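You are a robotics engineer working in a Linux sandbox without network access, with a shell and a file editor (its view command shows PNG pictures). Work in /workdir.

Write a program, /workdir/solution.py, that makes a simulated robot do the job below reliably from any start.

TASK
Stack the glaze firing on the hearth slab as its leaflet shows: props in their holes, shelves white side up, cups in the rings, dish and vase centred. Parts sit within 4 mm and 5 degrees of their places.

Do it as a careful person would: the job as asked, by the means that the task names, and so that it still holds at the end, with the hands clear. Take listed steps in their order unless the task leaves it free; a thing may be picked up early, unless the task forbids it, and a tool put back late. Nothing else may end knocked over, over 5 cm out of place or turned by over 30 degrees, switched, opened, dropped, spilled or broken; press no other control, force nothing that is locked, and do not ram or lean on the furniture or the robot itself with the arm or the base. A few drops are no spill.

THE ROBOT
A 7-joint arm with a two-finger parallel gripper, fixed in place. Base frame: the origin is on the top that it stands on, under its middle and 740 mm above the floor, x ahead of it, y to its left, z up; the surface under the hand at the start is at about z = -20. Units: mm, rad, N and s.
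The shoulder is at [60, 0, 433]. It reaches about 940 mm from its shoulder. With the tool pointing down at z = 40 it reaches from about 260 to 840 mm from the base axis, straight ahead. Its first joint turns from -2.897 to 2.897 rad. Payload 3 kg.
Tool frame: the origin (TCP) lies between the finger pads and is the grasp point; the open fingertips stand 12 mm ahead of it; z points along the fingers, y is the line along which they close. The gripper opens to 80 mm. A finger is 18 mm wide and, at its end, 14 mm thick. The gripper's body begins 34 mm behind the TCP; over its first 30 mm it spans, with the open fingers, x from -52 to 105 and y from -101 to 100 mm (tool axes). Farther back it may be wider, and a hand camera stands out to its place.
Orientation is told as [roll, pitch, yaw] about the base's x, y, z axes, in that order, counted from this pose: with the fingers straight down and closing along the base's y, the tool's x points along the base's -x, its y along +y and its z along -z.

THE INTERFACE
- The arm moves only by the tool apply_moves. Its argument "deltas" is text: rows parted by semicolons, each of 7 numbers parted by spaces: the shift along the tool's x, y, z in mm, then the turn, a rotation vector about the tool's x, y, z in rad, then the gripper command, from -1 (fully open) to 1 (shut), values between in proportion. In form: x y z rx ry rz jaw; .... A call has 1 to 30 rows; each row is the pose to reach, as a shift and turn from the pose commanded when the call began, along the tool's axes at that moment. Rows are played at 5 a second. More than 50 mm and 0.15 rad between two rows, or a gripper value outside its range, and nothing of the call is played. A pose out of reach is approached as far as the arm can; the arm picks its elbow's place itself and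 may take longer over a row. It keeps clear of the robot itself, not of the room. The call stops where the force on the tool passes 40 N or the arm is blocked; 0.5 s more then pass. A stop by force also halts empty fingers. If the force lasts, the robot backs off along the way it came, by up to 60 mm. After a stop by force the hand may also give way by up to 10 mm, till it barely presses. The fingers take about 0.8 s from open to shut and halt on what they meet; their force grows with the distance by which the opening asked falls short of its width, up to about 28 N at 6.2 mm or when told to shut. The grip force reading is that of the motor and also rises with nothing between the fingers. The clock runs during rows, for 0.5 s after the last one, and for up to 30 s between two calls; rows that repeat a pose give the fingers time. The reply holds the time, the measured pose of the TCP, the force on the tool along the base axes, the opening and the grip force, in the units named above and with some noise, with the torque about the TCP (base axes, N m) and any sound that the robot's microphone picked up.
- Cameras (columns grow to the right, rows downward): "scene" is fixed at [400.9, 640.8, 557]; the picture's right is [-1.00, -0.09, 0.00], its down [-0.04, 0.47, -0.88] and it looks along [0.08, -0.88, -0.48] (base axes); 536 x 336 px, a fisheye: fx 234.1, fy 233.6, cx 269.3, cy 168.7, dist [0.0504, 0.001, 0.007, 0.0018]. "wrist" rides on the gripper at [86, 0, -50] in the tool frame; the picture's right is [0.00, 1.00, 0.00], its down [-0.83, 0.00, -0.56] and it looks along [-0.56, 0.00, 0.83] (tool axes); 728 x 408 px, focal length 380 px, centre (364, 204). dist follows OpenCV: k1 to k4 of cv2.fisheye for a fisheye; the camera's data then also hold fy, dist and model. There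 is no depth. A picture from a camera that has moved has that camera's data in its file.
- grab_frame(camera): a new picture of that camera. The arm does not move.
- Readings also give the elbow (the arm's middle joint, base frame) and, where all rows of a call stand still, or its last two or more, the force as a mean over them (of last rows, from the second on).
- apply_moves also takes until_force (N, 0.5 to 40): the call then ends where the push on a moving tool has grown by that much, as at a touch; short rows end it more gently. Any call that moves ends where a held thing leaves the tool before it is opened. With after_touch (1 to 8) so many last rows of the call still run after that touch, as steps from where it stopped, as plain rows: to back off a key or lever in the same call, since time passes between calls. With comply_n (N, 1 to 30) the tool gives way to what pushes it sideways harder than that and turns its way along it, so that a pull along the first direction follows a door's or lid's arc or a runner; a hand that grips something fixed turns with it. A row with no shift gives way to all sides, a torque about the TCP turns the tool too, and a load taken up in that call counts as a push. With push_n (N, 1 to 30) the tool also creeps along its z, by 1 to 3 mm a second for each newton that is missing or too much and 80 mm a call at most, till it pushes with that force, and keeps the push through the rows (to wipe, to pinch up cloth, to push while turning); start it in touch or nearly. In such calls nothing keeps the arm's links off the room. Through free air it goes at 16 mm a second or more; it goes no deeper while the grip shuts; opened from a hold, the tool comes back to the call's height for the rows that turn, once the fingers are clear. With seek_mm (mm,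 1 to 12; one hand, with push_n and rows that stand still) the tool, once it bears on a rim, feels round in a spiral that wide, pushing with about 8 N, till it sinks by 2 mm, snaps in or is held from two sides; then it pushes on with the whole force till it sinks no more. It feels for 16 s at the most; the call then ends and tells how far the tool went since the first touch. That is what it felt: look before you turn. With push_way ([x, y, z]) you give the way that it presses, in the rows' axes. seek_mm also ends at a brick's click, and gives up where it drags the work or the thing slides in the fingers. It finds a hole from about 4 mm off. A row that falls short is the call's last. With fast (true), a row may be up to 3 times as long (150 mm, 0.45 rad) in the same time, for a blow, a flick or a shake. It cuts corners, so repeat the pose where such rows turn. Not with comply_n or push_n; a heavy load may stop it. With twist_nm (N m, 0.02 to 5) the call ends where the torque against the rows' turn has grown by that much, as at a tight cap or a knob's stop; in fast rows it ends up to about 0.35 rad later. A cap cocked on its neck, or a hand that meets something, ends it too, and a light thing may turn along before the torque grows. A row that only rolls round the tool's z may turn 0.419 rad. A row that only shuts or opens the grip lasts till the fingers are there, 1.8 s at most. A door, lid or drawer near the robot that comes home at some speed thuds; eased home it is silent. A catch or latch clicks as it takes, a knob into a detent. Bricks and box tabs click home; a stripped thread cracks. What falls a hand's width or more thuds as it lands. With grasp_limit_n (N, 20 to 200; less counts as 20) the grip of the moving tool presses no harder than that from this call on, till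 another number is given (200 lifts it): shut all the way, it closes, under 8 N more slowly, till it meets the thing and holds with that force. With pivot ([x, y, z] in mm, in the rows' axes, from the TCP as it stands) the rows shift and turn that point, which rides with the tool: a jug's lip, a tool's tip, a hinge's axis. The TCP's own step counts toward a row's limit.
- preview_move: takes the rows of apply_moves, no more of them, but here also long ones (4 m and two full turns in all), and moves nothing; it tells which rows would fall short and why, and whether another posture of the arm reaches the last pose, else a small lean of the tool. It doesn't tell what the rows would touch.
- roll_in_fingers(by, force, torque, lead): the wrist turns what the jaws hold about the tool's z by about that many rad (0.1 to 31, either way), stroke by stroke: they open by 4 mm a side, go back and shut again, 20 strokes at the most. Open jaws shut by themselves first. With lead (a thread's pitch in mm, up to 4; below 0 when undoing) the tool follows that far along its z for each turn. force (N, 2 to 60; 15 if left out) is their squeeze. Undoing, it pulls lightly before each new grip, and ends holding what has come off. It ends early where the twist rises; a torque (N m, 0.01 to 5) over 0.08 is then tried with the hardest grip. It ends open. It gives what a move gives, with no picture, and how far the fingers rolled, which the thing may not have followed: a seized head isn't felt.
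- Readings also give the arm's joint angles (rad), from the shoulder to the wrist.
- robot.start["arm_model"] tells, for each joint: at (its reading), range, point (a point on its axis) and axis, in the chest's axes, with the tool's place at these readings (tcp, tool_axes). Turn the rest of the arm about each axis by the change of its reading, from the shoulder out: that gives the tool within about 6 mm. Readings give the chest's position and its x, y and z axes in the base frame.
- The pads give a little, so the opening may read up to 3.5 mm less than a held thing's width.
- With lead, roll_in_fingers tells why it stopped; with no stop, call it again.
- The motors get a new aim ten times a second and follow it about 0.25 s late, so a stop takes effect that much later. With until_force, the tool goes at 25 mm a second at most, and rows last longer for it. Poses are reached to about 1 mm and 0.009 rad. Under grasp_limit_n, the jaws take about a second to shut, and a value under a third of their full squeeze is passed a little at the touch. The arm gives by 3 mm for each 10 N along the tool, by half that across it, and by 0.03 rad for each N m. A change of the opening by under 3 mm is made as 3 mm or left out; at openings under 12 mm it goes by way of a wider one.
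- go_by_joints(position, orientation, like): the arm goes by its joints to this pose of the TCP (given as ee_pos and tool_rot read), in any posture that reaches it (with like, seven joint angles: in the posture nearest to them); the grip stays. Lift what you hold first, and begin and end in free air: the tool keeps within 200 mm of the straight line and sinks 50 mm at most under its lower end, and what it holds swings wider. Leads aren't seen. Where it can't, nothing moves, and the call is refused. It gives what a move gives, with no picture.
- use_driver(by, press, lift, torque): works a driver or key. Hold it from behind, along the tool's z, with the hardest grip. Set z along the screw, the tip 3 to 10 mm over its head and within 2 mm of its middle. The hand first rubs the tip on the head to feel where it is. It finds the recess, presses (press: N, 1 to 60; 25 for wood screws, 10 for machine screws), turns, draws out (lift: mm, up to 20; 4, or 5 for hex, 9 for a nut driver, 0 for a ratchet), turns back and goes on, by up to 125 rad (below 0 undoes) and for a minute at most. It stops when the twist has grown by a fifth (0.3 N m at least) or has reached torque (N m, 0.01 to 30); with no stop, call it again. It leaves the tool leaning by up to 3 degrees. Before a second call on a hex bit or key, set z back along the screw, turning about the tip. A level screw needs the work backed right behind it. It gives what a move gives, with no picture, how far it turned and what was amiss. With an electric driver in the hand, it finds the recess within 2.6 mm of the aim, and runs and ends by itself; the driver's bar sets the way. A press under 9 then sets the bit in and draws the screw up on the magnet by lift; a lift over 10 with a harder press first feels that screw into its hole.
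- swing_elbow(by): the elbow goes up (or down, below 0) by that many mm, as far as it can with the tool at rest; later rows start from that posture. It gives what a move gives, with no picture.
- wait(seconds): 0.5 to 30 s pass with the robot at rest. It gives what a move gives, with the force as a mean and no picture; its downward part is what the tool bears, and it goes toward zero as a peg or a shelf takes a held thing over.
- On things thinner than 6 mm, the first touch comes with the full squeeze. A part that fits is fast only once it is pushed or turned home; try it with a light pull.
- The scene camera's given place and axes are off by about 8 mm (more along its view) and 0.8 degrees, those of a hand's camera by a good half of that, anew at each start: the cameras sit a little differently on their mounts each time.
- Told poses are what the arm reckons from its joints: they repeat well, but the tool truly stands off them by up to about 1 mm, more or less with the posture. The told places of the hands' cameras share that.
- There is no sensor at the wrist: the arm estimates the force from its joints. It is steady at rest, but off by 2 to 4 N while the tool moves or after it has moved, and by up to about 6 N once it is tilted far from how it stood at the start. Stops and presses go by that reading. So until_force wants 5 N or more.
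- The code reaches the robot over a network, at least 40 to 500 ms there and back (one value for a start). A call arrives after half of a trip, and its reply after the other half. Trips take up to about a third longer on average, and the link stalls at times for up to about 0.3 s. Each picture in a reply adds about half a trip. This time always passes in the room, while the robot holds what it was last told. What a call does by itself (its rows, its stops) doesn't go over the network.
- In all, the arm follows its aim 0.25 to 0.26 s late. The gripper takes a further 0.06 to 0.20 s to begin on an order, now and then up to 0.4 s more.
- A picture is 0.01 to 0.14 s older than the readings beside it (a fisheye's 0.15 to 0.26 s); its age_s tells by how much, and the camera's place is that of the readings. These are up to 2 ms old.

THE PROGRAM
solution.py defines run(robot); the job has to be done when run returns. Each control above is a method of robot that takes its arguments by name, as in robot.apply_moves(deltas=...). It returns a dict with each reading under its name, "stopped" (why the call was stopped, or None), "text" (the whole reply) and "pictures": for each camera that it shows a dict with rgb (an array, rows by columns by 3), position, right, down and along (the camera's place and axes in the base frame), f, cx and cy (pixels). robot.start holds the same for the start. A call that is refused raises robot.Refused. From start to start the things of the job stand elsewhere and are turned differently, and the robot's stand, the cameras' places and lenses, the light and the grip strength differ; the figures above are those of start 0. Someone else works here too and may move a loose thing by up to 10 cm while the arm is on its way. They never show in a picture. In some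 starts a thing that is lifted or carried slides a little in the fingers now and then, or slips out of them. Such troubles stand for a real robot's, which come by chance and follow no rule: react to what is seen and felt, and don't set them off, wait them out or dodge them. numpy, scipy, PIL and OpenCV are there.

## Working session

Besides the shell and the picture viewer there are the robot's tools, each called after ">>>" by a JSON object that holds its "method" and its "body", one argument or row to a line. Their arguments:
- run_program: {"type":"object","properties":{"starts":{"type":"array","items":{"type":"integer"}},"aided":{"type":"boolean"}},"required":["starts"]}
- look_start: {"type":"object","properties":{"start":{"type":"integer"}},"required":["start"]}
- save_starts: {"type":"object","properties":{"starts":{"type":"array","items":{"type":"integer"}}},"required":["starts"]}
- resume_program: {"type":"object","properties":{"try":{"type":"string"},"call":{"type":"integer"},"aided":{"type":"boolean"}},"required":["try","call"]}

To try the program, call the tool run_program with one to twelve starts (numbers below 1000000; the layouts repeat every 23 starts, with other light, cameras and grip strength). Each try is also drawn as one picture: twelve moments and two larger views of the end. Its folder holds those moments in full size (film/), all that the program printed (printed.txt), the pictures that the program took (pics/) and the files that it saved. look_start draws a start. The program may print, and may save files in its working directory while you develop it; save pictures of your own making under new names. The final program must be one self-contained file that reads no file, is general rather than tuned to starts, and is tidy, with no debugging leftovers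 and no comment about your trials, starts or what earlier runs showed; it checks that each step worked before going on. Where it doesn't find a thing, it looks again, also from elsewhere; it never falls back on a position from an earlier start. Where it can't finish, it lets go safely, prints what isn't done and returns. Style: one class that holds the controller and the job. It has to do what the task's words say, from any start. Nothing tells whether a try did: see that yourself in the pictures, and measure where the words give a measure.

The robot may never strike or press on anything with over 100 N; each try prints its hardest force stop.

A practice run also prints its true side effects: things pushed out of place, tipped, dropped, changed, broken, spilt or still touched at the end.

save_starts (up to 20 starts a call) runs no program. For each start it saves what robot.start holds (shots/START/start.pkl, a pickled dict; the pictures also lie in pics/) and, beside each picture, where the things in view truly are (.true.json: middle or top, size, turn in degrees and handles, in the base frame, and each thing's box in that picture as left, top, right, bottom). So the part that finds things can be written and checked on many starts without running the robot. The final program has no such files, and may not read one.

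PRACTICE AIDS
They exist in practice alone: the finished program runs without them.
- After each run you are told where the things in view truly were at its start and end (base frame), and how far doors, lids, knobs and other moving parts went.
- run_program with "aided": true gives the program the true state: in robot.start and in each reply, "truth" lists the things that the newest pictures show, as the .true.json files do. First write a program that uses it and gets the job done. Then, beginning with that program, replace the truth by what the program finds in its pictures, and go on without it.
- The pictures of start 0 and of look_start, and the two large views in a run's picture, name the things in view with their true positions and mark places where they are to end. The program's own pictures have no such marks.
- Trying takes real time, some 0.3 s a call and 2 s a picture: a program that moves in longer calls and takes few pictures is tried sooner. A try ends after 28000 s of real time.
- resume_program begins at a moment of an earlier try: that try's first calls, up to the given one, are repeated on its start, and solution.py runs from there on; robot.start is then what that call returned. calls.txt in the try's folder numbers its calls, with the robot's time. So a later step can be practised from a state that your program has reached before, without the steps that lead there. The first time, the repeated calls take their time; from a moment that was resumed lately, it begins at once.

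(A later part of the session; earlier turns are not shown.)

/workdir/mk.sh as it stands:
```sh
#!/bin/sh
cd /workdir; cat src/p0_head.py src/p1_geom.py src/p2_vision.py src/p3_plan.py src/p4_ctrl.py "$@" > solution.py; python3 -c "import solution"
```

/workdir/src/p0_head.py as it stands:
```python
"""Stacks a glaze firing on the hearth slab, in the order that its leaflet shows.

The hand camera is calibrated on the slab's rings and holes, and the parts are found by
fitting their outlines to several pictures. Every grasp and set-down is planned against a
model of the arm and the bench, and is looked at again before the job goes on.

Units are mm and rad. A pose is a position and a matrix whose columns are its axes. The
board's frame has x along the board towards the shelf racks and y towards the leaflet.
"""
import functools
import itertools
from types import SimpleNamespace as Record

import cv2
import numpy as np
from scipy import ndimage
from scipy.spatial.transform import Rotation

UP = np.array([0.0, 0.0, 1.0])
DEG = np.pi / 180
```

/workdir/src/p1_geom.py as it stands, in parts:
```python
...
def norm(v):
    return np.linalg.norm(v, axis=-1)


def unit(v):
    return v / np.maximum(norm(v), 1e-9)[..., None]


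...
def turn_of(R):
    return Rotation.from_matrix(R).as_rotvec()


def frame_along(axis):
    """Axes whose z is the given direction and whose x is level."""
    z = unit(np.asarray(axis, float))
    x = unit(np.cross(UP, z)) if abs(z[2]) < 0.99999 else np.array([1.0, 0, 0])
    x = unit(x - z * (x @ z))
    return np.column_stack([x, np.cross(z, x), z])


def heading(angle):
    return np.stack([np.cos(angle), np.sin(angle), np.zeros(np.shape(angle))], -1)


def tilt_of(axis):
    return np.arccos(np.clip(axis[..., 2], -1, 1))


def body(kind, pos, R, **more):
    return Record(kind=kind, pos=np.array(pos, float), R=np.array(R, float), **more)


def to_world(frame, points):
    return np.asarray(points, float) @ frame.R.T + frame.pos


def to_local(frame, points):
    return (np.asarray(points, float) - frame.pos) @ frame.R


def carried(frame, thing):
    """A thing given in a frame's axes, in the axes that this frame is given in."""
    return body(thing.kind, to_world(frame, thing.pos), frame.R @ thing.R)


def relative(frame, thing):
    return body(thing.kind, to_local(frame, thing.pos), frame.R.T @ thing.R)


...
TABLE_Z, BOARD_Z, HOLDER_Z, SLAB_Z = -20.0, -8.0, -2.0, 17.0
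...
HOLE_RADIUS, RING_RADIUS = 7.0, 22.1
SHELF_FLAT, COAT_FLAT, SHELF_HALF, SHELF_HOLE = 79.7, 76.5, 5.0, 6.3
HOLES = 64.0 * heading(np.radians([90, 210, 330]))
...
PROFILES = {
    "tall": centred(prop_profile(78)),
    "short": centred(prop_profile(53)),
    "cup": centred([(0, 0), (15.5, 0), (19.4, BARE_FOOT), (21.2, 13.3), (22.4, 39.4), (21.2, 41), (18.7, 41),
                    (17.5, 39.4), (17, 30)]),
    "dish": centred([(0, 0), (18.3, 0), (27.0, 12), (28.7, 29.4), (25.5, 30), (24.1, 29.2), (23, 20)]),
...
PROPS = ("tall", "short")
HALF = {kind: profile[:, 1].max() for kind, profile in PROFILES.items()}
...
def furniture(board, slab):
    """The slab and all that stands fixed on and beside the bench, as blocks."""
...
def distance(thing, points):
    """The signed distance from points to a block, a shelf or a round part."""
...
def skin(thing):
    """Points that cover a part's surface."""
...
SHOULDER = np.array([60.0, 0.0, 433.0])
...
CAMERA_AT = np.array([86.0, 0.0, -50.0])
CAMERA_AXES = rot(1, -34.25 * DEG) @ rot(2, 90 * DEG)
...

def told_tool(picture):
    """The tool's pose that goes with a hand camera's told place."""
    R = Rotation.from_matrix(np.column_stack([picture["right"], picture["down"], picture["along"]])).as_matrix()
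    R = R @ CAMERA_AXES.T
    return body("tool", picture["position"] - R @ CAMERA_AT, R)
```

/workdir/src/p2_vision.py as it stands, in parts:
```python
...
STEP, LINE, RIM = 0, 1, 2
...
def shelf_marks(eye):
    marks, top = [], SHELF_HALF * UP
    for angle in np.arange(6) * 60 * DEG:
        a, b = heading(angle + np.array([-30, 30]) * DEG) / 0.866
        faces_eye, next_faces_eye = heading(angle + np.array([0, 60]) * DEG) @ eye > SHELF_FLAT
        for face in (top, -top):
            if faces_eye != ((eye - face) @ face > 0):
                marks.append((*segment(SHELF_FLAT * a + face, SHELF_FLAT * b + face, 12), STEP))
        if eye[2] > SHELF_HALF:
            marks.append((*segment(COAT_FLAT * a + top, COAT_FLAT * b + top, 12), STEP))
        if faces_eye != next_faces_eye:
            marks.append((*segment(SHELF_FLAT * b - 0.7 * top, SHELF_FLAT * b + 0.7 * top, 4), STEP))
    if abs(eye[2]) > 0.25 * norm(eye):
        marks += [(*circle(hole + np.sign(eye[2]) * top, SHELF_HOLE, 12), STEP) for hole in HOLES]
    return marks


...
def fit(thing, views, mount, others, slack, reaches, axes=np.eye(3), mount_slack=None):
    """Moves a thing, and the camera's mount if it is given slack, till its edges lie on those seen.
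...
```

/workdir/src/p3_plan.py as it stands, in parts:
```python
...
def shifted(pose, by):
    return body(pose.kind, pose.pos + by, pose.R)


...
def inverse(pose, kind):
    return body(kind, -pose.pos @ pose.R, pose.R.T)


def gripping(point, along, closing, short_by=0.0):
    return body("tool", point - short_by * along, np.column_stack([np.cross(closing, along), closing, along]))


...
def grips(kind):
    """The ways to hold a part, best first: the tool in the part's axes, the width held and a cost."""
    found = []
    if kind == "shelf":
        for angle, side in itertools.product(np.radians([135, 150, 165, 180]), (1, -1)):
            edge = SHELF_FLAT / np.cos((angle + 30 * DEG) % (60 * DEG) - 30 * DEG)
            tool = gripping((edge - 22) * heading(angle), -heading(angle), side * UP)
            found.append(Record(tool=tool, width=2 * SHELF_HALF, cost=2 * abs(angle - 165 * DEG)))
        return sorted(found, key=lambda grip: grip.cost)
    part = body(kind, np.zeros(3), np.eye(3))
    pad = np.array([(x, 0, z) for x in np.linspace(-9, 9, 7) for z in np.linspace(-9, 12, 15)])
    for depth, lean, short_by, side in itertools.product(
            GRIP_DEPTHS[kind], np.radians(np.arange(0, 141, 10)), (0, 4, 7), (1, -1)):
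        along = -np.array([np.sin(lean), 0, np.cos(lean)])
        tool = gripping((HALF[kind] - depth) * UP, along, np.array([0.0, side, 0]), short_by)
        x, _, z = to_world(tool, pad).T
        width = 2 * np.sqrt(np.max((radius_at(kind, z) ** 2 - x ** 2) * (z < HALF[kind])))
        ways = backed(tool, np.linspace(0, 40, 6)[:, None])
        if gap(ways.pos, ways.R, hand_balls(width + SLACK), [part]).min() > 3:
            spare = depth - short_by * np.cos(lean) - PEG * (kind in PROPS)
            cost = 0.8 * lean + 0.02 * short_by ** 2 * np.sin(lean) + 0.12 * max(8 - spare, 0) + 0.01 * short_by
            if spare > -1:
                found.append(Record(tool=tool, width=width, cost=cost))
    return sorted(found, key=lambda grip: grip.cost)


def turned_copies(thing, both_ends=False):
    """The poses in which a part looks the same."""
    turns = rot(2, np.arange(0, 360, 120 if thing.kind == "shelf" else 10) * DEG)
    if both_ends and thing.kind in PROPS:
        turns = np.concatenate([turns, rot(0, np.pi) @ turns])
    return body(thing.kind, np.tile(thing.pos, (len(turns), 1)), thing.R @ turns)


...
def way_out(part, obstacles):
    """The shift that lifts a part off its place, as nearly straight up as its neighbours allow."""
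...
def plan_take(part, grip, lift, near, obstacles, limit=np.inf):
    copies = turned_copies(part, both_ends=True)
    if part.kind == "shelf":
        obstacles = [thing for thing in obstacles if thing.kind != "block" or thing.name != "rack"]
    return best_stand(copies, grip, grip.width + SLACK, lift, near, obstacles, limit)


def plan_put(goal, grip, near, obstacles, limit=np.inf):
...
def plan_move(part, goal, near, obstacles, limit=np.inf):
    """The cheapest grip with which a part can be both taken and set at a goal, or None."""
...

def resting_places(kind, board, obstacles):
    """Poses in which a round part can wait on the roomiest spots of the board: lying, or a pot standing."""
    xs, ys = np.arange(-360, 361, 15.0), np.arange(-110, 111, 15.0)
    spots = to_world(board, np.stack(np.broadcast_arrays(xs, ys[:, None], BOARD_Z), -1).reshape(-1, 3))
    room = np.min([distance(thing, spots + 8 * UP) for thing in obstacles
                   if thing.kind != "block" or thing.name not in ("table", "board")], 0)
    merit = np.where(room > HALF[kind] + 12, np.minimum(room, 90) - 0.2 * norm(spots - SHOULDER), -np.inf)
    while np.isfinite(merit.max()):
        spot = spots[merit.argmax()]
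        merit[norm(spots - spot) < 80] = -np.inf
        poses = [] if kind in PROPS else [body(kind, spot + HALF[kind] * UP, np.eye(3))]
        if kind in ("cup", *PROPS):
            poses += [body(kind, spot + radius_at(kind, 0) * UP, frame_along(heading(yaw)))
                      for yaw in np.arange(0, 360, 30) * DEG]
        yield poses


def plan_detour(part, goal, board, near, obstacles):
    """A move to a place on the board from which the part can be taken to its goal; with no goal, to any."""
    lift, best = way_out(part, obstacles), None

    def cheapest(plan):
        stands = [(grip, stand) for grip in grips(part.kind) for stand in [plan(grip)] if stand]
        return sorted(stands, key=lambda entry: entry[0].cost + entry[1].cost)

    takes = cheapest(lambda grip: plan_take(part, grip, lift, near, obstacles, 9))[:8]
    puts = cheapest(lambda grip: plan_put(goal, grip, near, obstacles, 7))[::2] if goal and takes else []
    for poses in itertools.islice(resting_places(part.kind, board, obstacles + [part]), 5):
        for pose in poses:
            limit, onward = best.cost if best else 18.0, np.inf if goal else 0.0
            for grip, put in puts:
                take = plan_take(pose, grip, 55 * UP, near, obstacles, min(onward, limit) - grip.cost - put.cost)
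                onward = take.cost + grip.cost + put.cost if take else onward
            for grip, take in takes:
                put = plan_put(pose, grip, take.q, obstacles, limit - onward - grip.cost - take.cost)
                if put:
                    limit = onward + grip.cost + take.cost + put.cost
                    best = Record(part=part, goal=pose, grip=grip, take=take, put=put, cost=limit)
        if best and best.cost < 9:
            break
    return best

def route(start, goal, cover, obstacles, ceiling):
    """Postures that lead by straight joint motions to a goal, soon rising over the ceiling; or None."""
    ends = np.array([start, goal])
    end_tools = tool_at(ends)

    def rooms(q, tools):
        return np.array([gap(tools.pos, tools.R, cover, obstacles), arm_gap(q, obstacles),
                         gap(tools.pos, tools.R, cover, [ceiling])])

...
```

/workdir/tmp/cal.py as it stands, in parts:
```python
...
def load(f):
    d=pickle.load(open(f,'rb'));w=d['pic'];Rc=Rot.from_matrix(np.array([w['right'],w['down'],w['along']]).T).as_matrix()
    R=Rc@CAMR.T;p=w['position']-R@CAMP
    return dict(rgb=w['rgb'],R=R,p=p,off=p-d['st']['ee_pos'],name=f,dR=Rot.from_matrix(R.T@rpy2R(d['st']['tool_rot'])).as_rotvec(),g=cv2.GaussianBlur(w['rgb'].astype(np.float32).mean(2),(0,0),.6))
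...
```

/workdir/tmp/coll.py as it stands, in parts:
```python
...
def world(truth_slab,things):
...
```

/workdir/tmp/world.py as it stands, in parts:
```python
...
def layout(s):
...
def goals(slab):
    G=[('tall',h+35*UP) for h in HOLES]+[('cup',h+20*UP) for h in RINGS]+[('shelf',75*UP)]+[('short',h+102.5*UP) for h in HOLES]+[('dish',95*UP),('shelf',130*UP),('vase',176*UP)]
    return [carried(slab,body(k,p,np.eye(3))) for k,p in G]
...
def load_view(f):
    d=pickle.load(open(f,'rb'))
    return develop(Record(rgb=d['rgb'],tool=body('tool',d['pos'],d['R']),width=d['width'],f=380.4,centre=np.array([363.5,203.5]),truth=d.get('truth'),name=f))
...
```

View /workdir/tmp/m1.png

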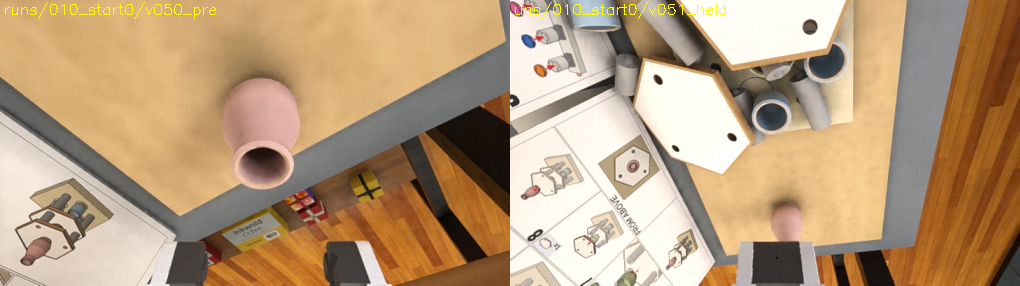

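```bash
cd /workdir; cat > tmp/t26.py <<'E'
import world
from world import *
M=pickle.load(open('tmp/mounts.pkl','rb'));m=M[0][0];b,sl,P=layout(0)
for H in (5.0,5.1,5.2):
  world.SHELF_HALF=H
  for n,ang in (('027_held',165),('028_near',165),('047_held',150),('048_near',150)):
    v=load_view(f'runs/010_start0/v{n}.pkl')
    gs=[g for g in grips('shelf') if abs(np.arctan2(g.tool.pos[1],g.tool.pos[0])/DEG-ang)<1]
    g=max(gs,key=lambda g:carried(v.tool,inverse(g.tool,'shelf')).R[2,2]);L=carried(v.tool,inverse(g.tool,'shelf'))
    out=[]
    for off in ([0,0,0],[0,0,4],[4,0,0]):
        r=fit(shifted(L,v.tool.R@off),[v],m,[],(4,.5,4,.004,.05,.004),(3,2,1,.6),v.tool.R);out.append((r.thing.pos-L.pos)@v.tool.R)
    print(H,n,*out,turn_of(r.thing.R@L.R.T)@v.tool.R,'%.2f'%r.share,r.count)
E
OMP_NUM_THREADS=1 python3 tmp/t26.py
```

```text
5.0 027_held [ 0.64 -0.18 -0.65] [ 2.46 -0.17  1.55] [ 2.71 -0.18  1.26] [ 0.   -0.01 -0.  ] 0.95 20
5.0 028_near [ 0.48 -0.18 -0.49] [ 2.25 -0.16  1.77] [ 2.61 -0.17  1.35] [ 0.   -0.01 -0.  ] 0.95 20
5.0 047_held [-0.83 -0.03 -0.3 ] [-0.82 -0.01  0.16] [-0.74 -0.05 -0.32] [ 0. -0. -0.] 0.93 32
5.0 048_near [-0.55 -0.18 -2.69] [-0.92  0.01  0.33] [3.55 0.02 2.4 ] [ 0.   -0.01 -0.  ] 0.95 22
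5.1 027_held [-0.14 -0.13  0.12] [ 1.72 -0.12  2.28] [ 1.95 -0.13  2.  ] [ 0.   -0.01 -0.  ] 0.95 20
5.1 028_near [-0.31 -0.13  0.29] [ 1.36 -0.12  2.65] [ 1.77 -0.13  2.19] [ 0.   -0.01 -0.  ] 0.96 20
5.1 047_held [-0.95 -0.07 -0.27] [-1.02  0.01  1.21] [ 3.32 -0.15  1.02] [-0.   -0.01 -0.  ] 0.95 22
5.1 048_near [-0.78 -0.15 -1.33] [-0.82 -0.12 -0.83] [ 3.37 -0.14  1.06] [-0.   -0.01 -0.  ] 1.00 20
5.2 027_held [-0.98 -0.08  0.95] [ 0.75 -0.07  3.26] [ 0.98 -0.09  3.  ] [ 0.   -0.01 -0.  ] 0.95 20
5.2 028_near [-1.09 -0.08  1.05] [ 0.48 -0.08  3.52] [ 0.96 -0.08  3.  ] [ 0.   -0.01 -0.  ] 0.96 20
5.2 047_held [-1.17 -0.05  0.61] [-1.17 -0.03  1.25] [ 2.94 -0.13  1.8 ] [-0.   -0.01 -0.  ] 1.00 20
5.2 048_near [-1.01 -0.11 -0.01] [-1.28 -0.    0.87] [ 2.95 -0.12  2.13] [-0.   -0.01 -0.  ] 0.96 23
```

```bash
cd /workdir; python3 - <<'E'
s=open('src/p1_geom.py').read()
s=s.replace("= 79.7, 76.5, 5.0, 6.3","= 79.7, 76.5, 5.07, 6.3")
s=s.replace("0)\n\n\n\n\ndef told_tool","0)\n\n\ndef told_tool")
open('src/p1_geom.py','w').write(s)
s=open('src/p2_vision.py').read()
s=s.replace("SHELF_FLAT * b + face, 12), STEP","SHELF_FLAT * b + face, 18), STEP")
open('src/p2_vision.py','w').write(s)

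s=open('src/p3_plan.py').read()
a=s.index('        for angle, side in itertools.product(np.radians([135');b=s.index('    part = body(kind, np.zeros(3)')
s=s[:a]+'''        corners = SHELF_FLAT / 0.866 * heading(np.arange(30, 360, 60) * DEG)
        for angle, side in itertools.product(np.radians([128, 135, 143, 150, 158, 165, 172, 180]), (1, -1)):
            edge = SHELF_FLAT / np.cos((angle + 30 * DEG) % (60 * DEG) - 30 * DEG)
            tool = gripping((edge - 22) * heading(angle), -heading(angle), side * UP)
            rays = to_local(tool, corners) - CAMERA_AT
            corner_shows = (unit(rays[np.argmin(norm(rays))]) @ CAMERA_AXES[:, 2]) > np.cos(21 * DEG)
            found.append(Record(tool=tool, width=2 * SHELF_HALF, cost=2 * abs(angle - 160 * DEG) + 1.5 * ~corner_shows))
        return sorted(found, key=lambda grip: grip.cost)
'''+s[b:]
s=s.replace('''    copies = turned_copies(part, both_ends=True)
    if part.kind == "shelf":
''','''    copies = turned_copies(part, both_ends=True)
    if part.kind == "shelf" and part.R[2, 2] > 0.99:
        return plan_put(part, grip, near, obstacles, limit)
    if part.kind == "shelf":
''')
a=s.index('def resting_places');b=s.index('def route')
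s=s[:a]+'''def resting_places(kind, board, obstacles):
    """For each of the roomiest spots on the board, a round part's poses there: standing, then lying."""
    xs, ys = np.arange(-360, 361, 15.0), np.arange(-110, 111, 15.0)
    spots = to_world(board, np.stack(np.broadcast_arrays(xs, ys[:, None], BOARD_Z), -1).reshape(-1, 3))
    room = np.min([distance(thing, spots + 8 * UP) for thing in obstacles
                   if thing.kind != "block" or thing.name not in ("table", "board")], 0)
    merit = np.where(room > HALF[kind] + 12, np.minimum(room, 90) - 0.2 * norm(spots - SHOULDER), -np.inf)
    yaws = np.arange(0, 360, 30) * DEG if kind in ("cup", *PROPS) else []
    places = []
    while np.isfinite(merit.max()) and len(places) < 5:
        spot = spots[merit.argmax()]
        merit[norm(spots - spot) < 80] = -np.inf
        places.append([body(kind, spot + HALF[kind] * UP, np.eye(3))] + [
            body(kind, spot + PROFILES[kind][:, 0].max() * UP, frame_along(heading(yaw))) for yaw in yaws])
    return places


def plan_detour(part, goals, board, near, obstacles, limit=18.0):
    """A move to a place on the board from which a part can go on to one of the goals, if any are given.

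    A lying pot may also go on by being stood up first.
    """
    lift, best = way_out(part, obstacles), None
    places = resting_places(part.kind, board, obstacles + [part])
    takes = [(grip, plan_take(part, grip, lift, near, obstacles, 9)) for grip in grips(part.kind)]
    takes = sorted((entry for entry in takes if entry[1]), key=lambda entry: entry[0].cost + entry[1].cost)[:8]
    aims = [(goal, 0.0) for goal in goals]
    if goals and part.kind not in PROPS and part.R[2, 2] < 0.5:
        aims += [(poses[0], 3.0) for poses in places[:2]]
    onwards = []
    for grip in grips(part.kind)[::2] if takes else []:
        cost = 8.0
        for aim, extra in aims:
            put = plan_put(aim, grip, near, obstacles, cost - extra)
            cost = put.cost + extra if put else cost
        if cost < 8:
            onwards.append((grip, grip.cost + cost))
    for poses in places if takes else []:
        for pose in poses:
            onward = np.inf if goals else 0.0
            spare = limit - takes[0][0].cost - takes[0][1].cost
            for grip, cost in onwards:
                take = plan_take(pose, grip, 55 * UP, near, obstacles, min(onward, spare) - cost)
                onward = take.cost + cost if take else onward
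            for grip, take in takes:
                put = plan_put(pose, grip, take.q, obstacles, limit - onward - grip.cost - take.cost)
                if put:
                    limit = onward + grip.cost + take.cost + put.cost
                    best = Record(part=part, goal=pose, grip=grip, take=take, put=put, cost=limit)
        if best and best.cost < 9:
            break
    return best


def in_the_way(goal, parts):
    """The loose parts that a part would meet as it comes down to a goal, or that a shelf there would bury."""
    if goal.kind == "shelf":
        return [part for part in parts if norm((part.pos - goal.pos)[:2]) < 105 and part.pos[2] > SLAB_Z]
    way = np.vstack([skin(goal), skin(goal) + 40 * UP])
    return [part for part in parts if distance(part, way).min() < 4]


def choose_move(goals, parts, fixed, board, near):
    """The next move: a part to one of the goals, by way of the board if need be, or a neighbour out of its way.

    Lying parts go first, since they leave the hand the least choice.
    """
    def without(part, things):
        return [thing for thing in things if thing is not part]

    kind, options = goals[0].kind, []
    suited = sorted((part for part in parts if part.kind == kind),
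                    key=lambda part: (abs(part.R[2, 2]) > 0.95, norm(part.pos - goals[0].pos)))
    for part in suited:
        obstacles, move = fixed + without(part, parts), None
        free = [goal for goal in goals if not in_the_way(goal, without(part, parts))]
        for goal in free:
            move = plan_move(part, goal, near, obstacles, move.cost - 0.3 if move else 12) or move
        if free and kind != "shelf" and (not move or move.cost > 7):
            move = plan_detour(part, free, board, near, obstacles, move.cost - 1.5 if move else 18) or move
        if move and move.take.cost < 2.5 and kind != "shelf":
            return move
        options += [move] if move else []
    if options:
        return min(options, key=lambda move: move.take.cost + 0.5 * move.cost)
    neighbours = sorted(((distance(part, other.pos), i) for part in suited for i, other in enumerate(parts)
                         if other is not part), key=lambda entry: entry[0])
    for part in [part for goal in goals for part in in_the_way(goal, parts)] + [parts[i] for d, i in neighbours if d < 120]:
        move = part.kind != "shelf" and plan_detour(part, [], board, near, fixed + without(part, parts))
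        if move:
            return move
    return None


'''+s[b:]
open('src/p3_plan.py','w').write(s)
E
cat > tmp/t23.py <<'E'
from world import *
q0=np.array([0.6,0.4,0,2.0,0,0.7,0.6])
def desc(b,pl): return '%s %s lean%.0f d%s c%.1f(t%.1f p%.1f) tooltilt %.0f/%.0f'%(pl.part.kind,to_local(b,pl.part.pos).round(),tilt_of(-pl.grip.tool.R[:,2])/DEG,pl.grip.tool.pos.round(),pl.cost,pl.take.cost,pl.put.cost,tilt_of(-pl.take.tool.R[:,2])/DEG,tilt_of(-pl.put.tool.R[:,2])/DEG)
for s in map(int,sys.argv[1:]):
    b,sl,P=layout(s);F=[body(*f) for f in pickle.load(open(f'/workdir/tmp/found{s}.pkl','rb'))]
    F+=[p for p in P if not any(norm(p.pos-f.pos)<10 for f in F)];done=[];t=time.time();print('==',s);costs=[];G=goals(sl);q=q0
    for it in range(22):
        if not G: break
        gs=list(itertools.takewhile(lambda g:g.kind==G[0].kind,G));t1=time.time()
        best=choose_move(gs,F,furniture(b,sl)+done,b,q)
        if not best: print('    NO PLAN',gs[0].kind,[to_local(b,p.pos).round() for p in F if p.kind==gs[0].kind]);done+=gs;G=G[len(gs):];continue
        F=[f for f in F if f is not best.part];q=best.put.q
        if any(best.goal is g for g in gs):
            done.append(best.goal);G=[g for g in G if g is not best.goal];costs.append('%.1f'%best.cost)
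            if best.cost>5 and best.goal.kind!='shelf': print('   ',desc(b,best))
            if best.goal.kind=='shelf': costs[-1]+='/%.0f/%.1f/y%.0f'%(tilt_of(best.put.part.R[:,2])/DEG,best.grip.cost,to_local(b,best.part.pos)[1])
        else:
            F.append(best.goal);print('    detour',desc(b,best),'to',to_local(b,best.goal.pos).round(),relative(b,best.goal).R[:,2],'%.0fs'%(time.time()-t1))
    print('    ',*costs,'%.0fs'%(time.time()-t),flush=True)
E
export OMP_NUM_THREADS=1; (python3 tmp/t23.py 1 4 11 0 2 3 5 6 7 8 9 10  > tmp/a.txt 2>&1 &  python3 tmp/t23.py 12 19 20 13 14 15 16 17 18 21 22 > tmp/b.txt 2>&1 &) ; sleep 200; cat tmp/a.txt tmp/b.txt
```

```text
== 1
    detour cup [-440.   54.    1.] lean90 d[0. 0. 4.] c8.0(t0.4 p0.3) tooltilt 1/0 to [-195.   10.   14.] [-0.71  0.71  0.  ] 19s
    cup [-195.   10.   14.] lean60 d[6. 0. 8.] c6.6(t1.0 p3.8) tooltilt 30/60
     4.1 0.4 0.2 6.6 0.7 1.1 5.5/9/0.7/y133 4.0 3.5 1.5 1.0 2.1/0/0.7/y48 0.7 69s
== 4
    detour short [  92. -127.   19.] lean0 d[ 0.  0. 14.] c1.3(t0.1 p1.2) tooltilt 0/0 to [165. 100.  18.] [0. 0. 1.] 11s
    detour tall [ 126. -195.   -6.] lean100 d[7. 0. 6.] c7.9(t0.5 p0.3) tooltilt 10/10 to [-315.  100.    6.] [-0.97 -0.26  0.  ] 22s
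     0.2 0.9 3.8 0.6 0.6 0.9 5.1/9/0.7/y133 1.3 1.1 0.4 1.1 2.0/0/0.9/y48 0.7 78s
== 12
    detour cup [-441.   38.    0.] lean90 d[ 4.  0. 10.] c8.6(t0.5 p0.2) tooltilt 10/10 to [-195.   10.   14.] [-0.97 -0.26  0.  ] 30s
    cup [-195.   10.   14.] lean60 d[6. 0. 8.] c6.7(t0.9 p4.1) tooltilt 31/60
    cup [-393. -113.   13.] lean30 d[ 3.  0. 11.] c5.9(t1.2 p3.7) tooltilt 30/30
     4.0 4.7 4.0 6.7 0.8 5.9 5.1/9/0.2/y133 4.0 1.1 0.4 0.8 1.8/0/0.7/y48 0.7 93s
```

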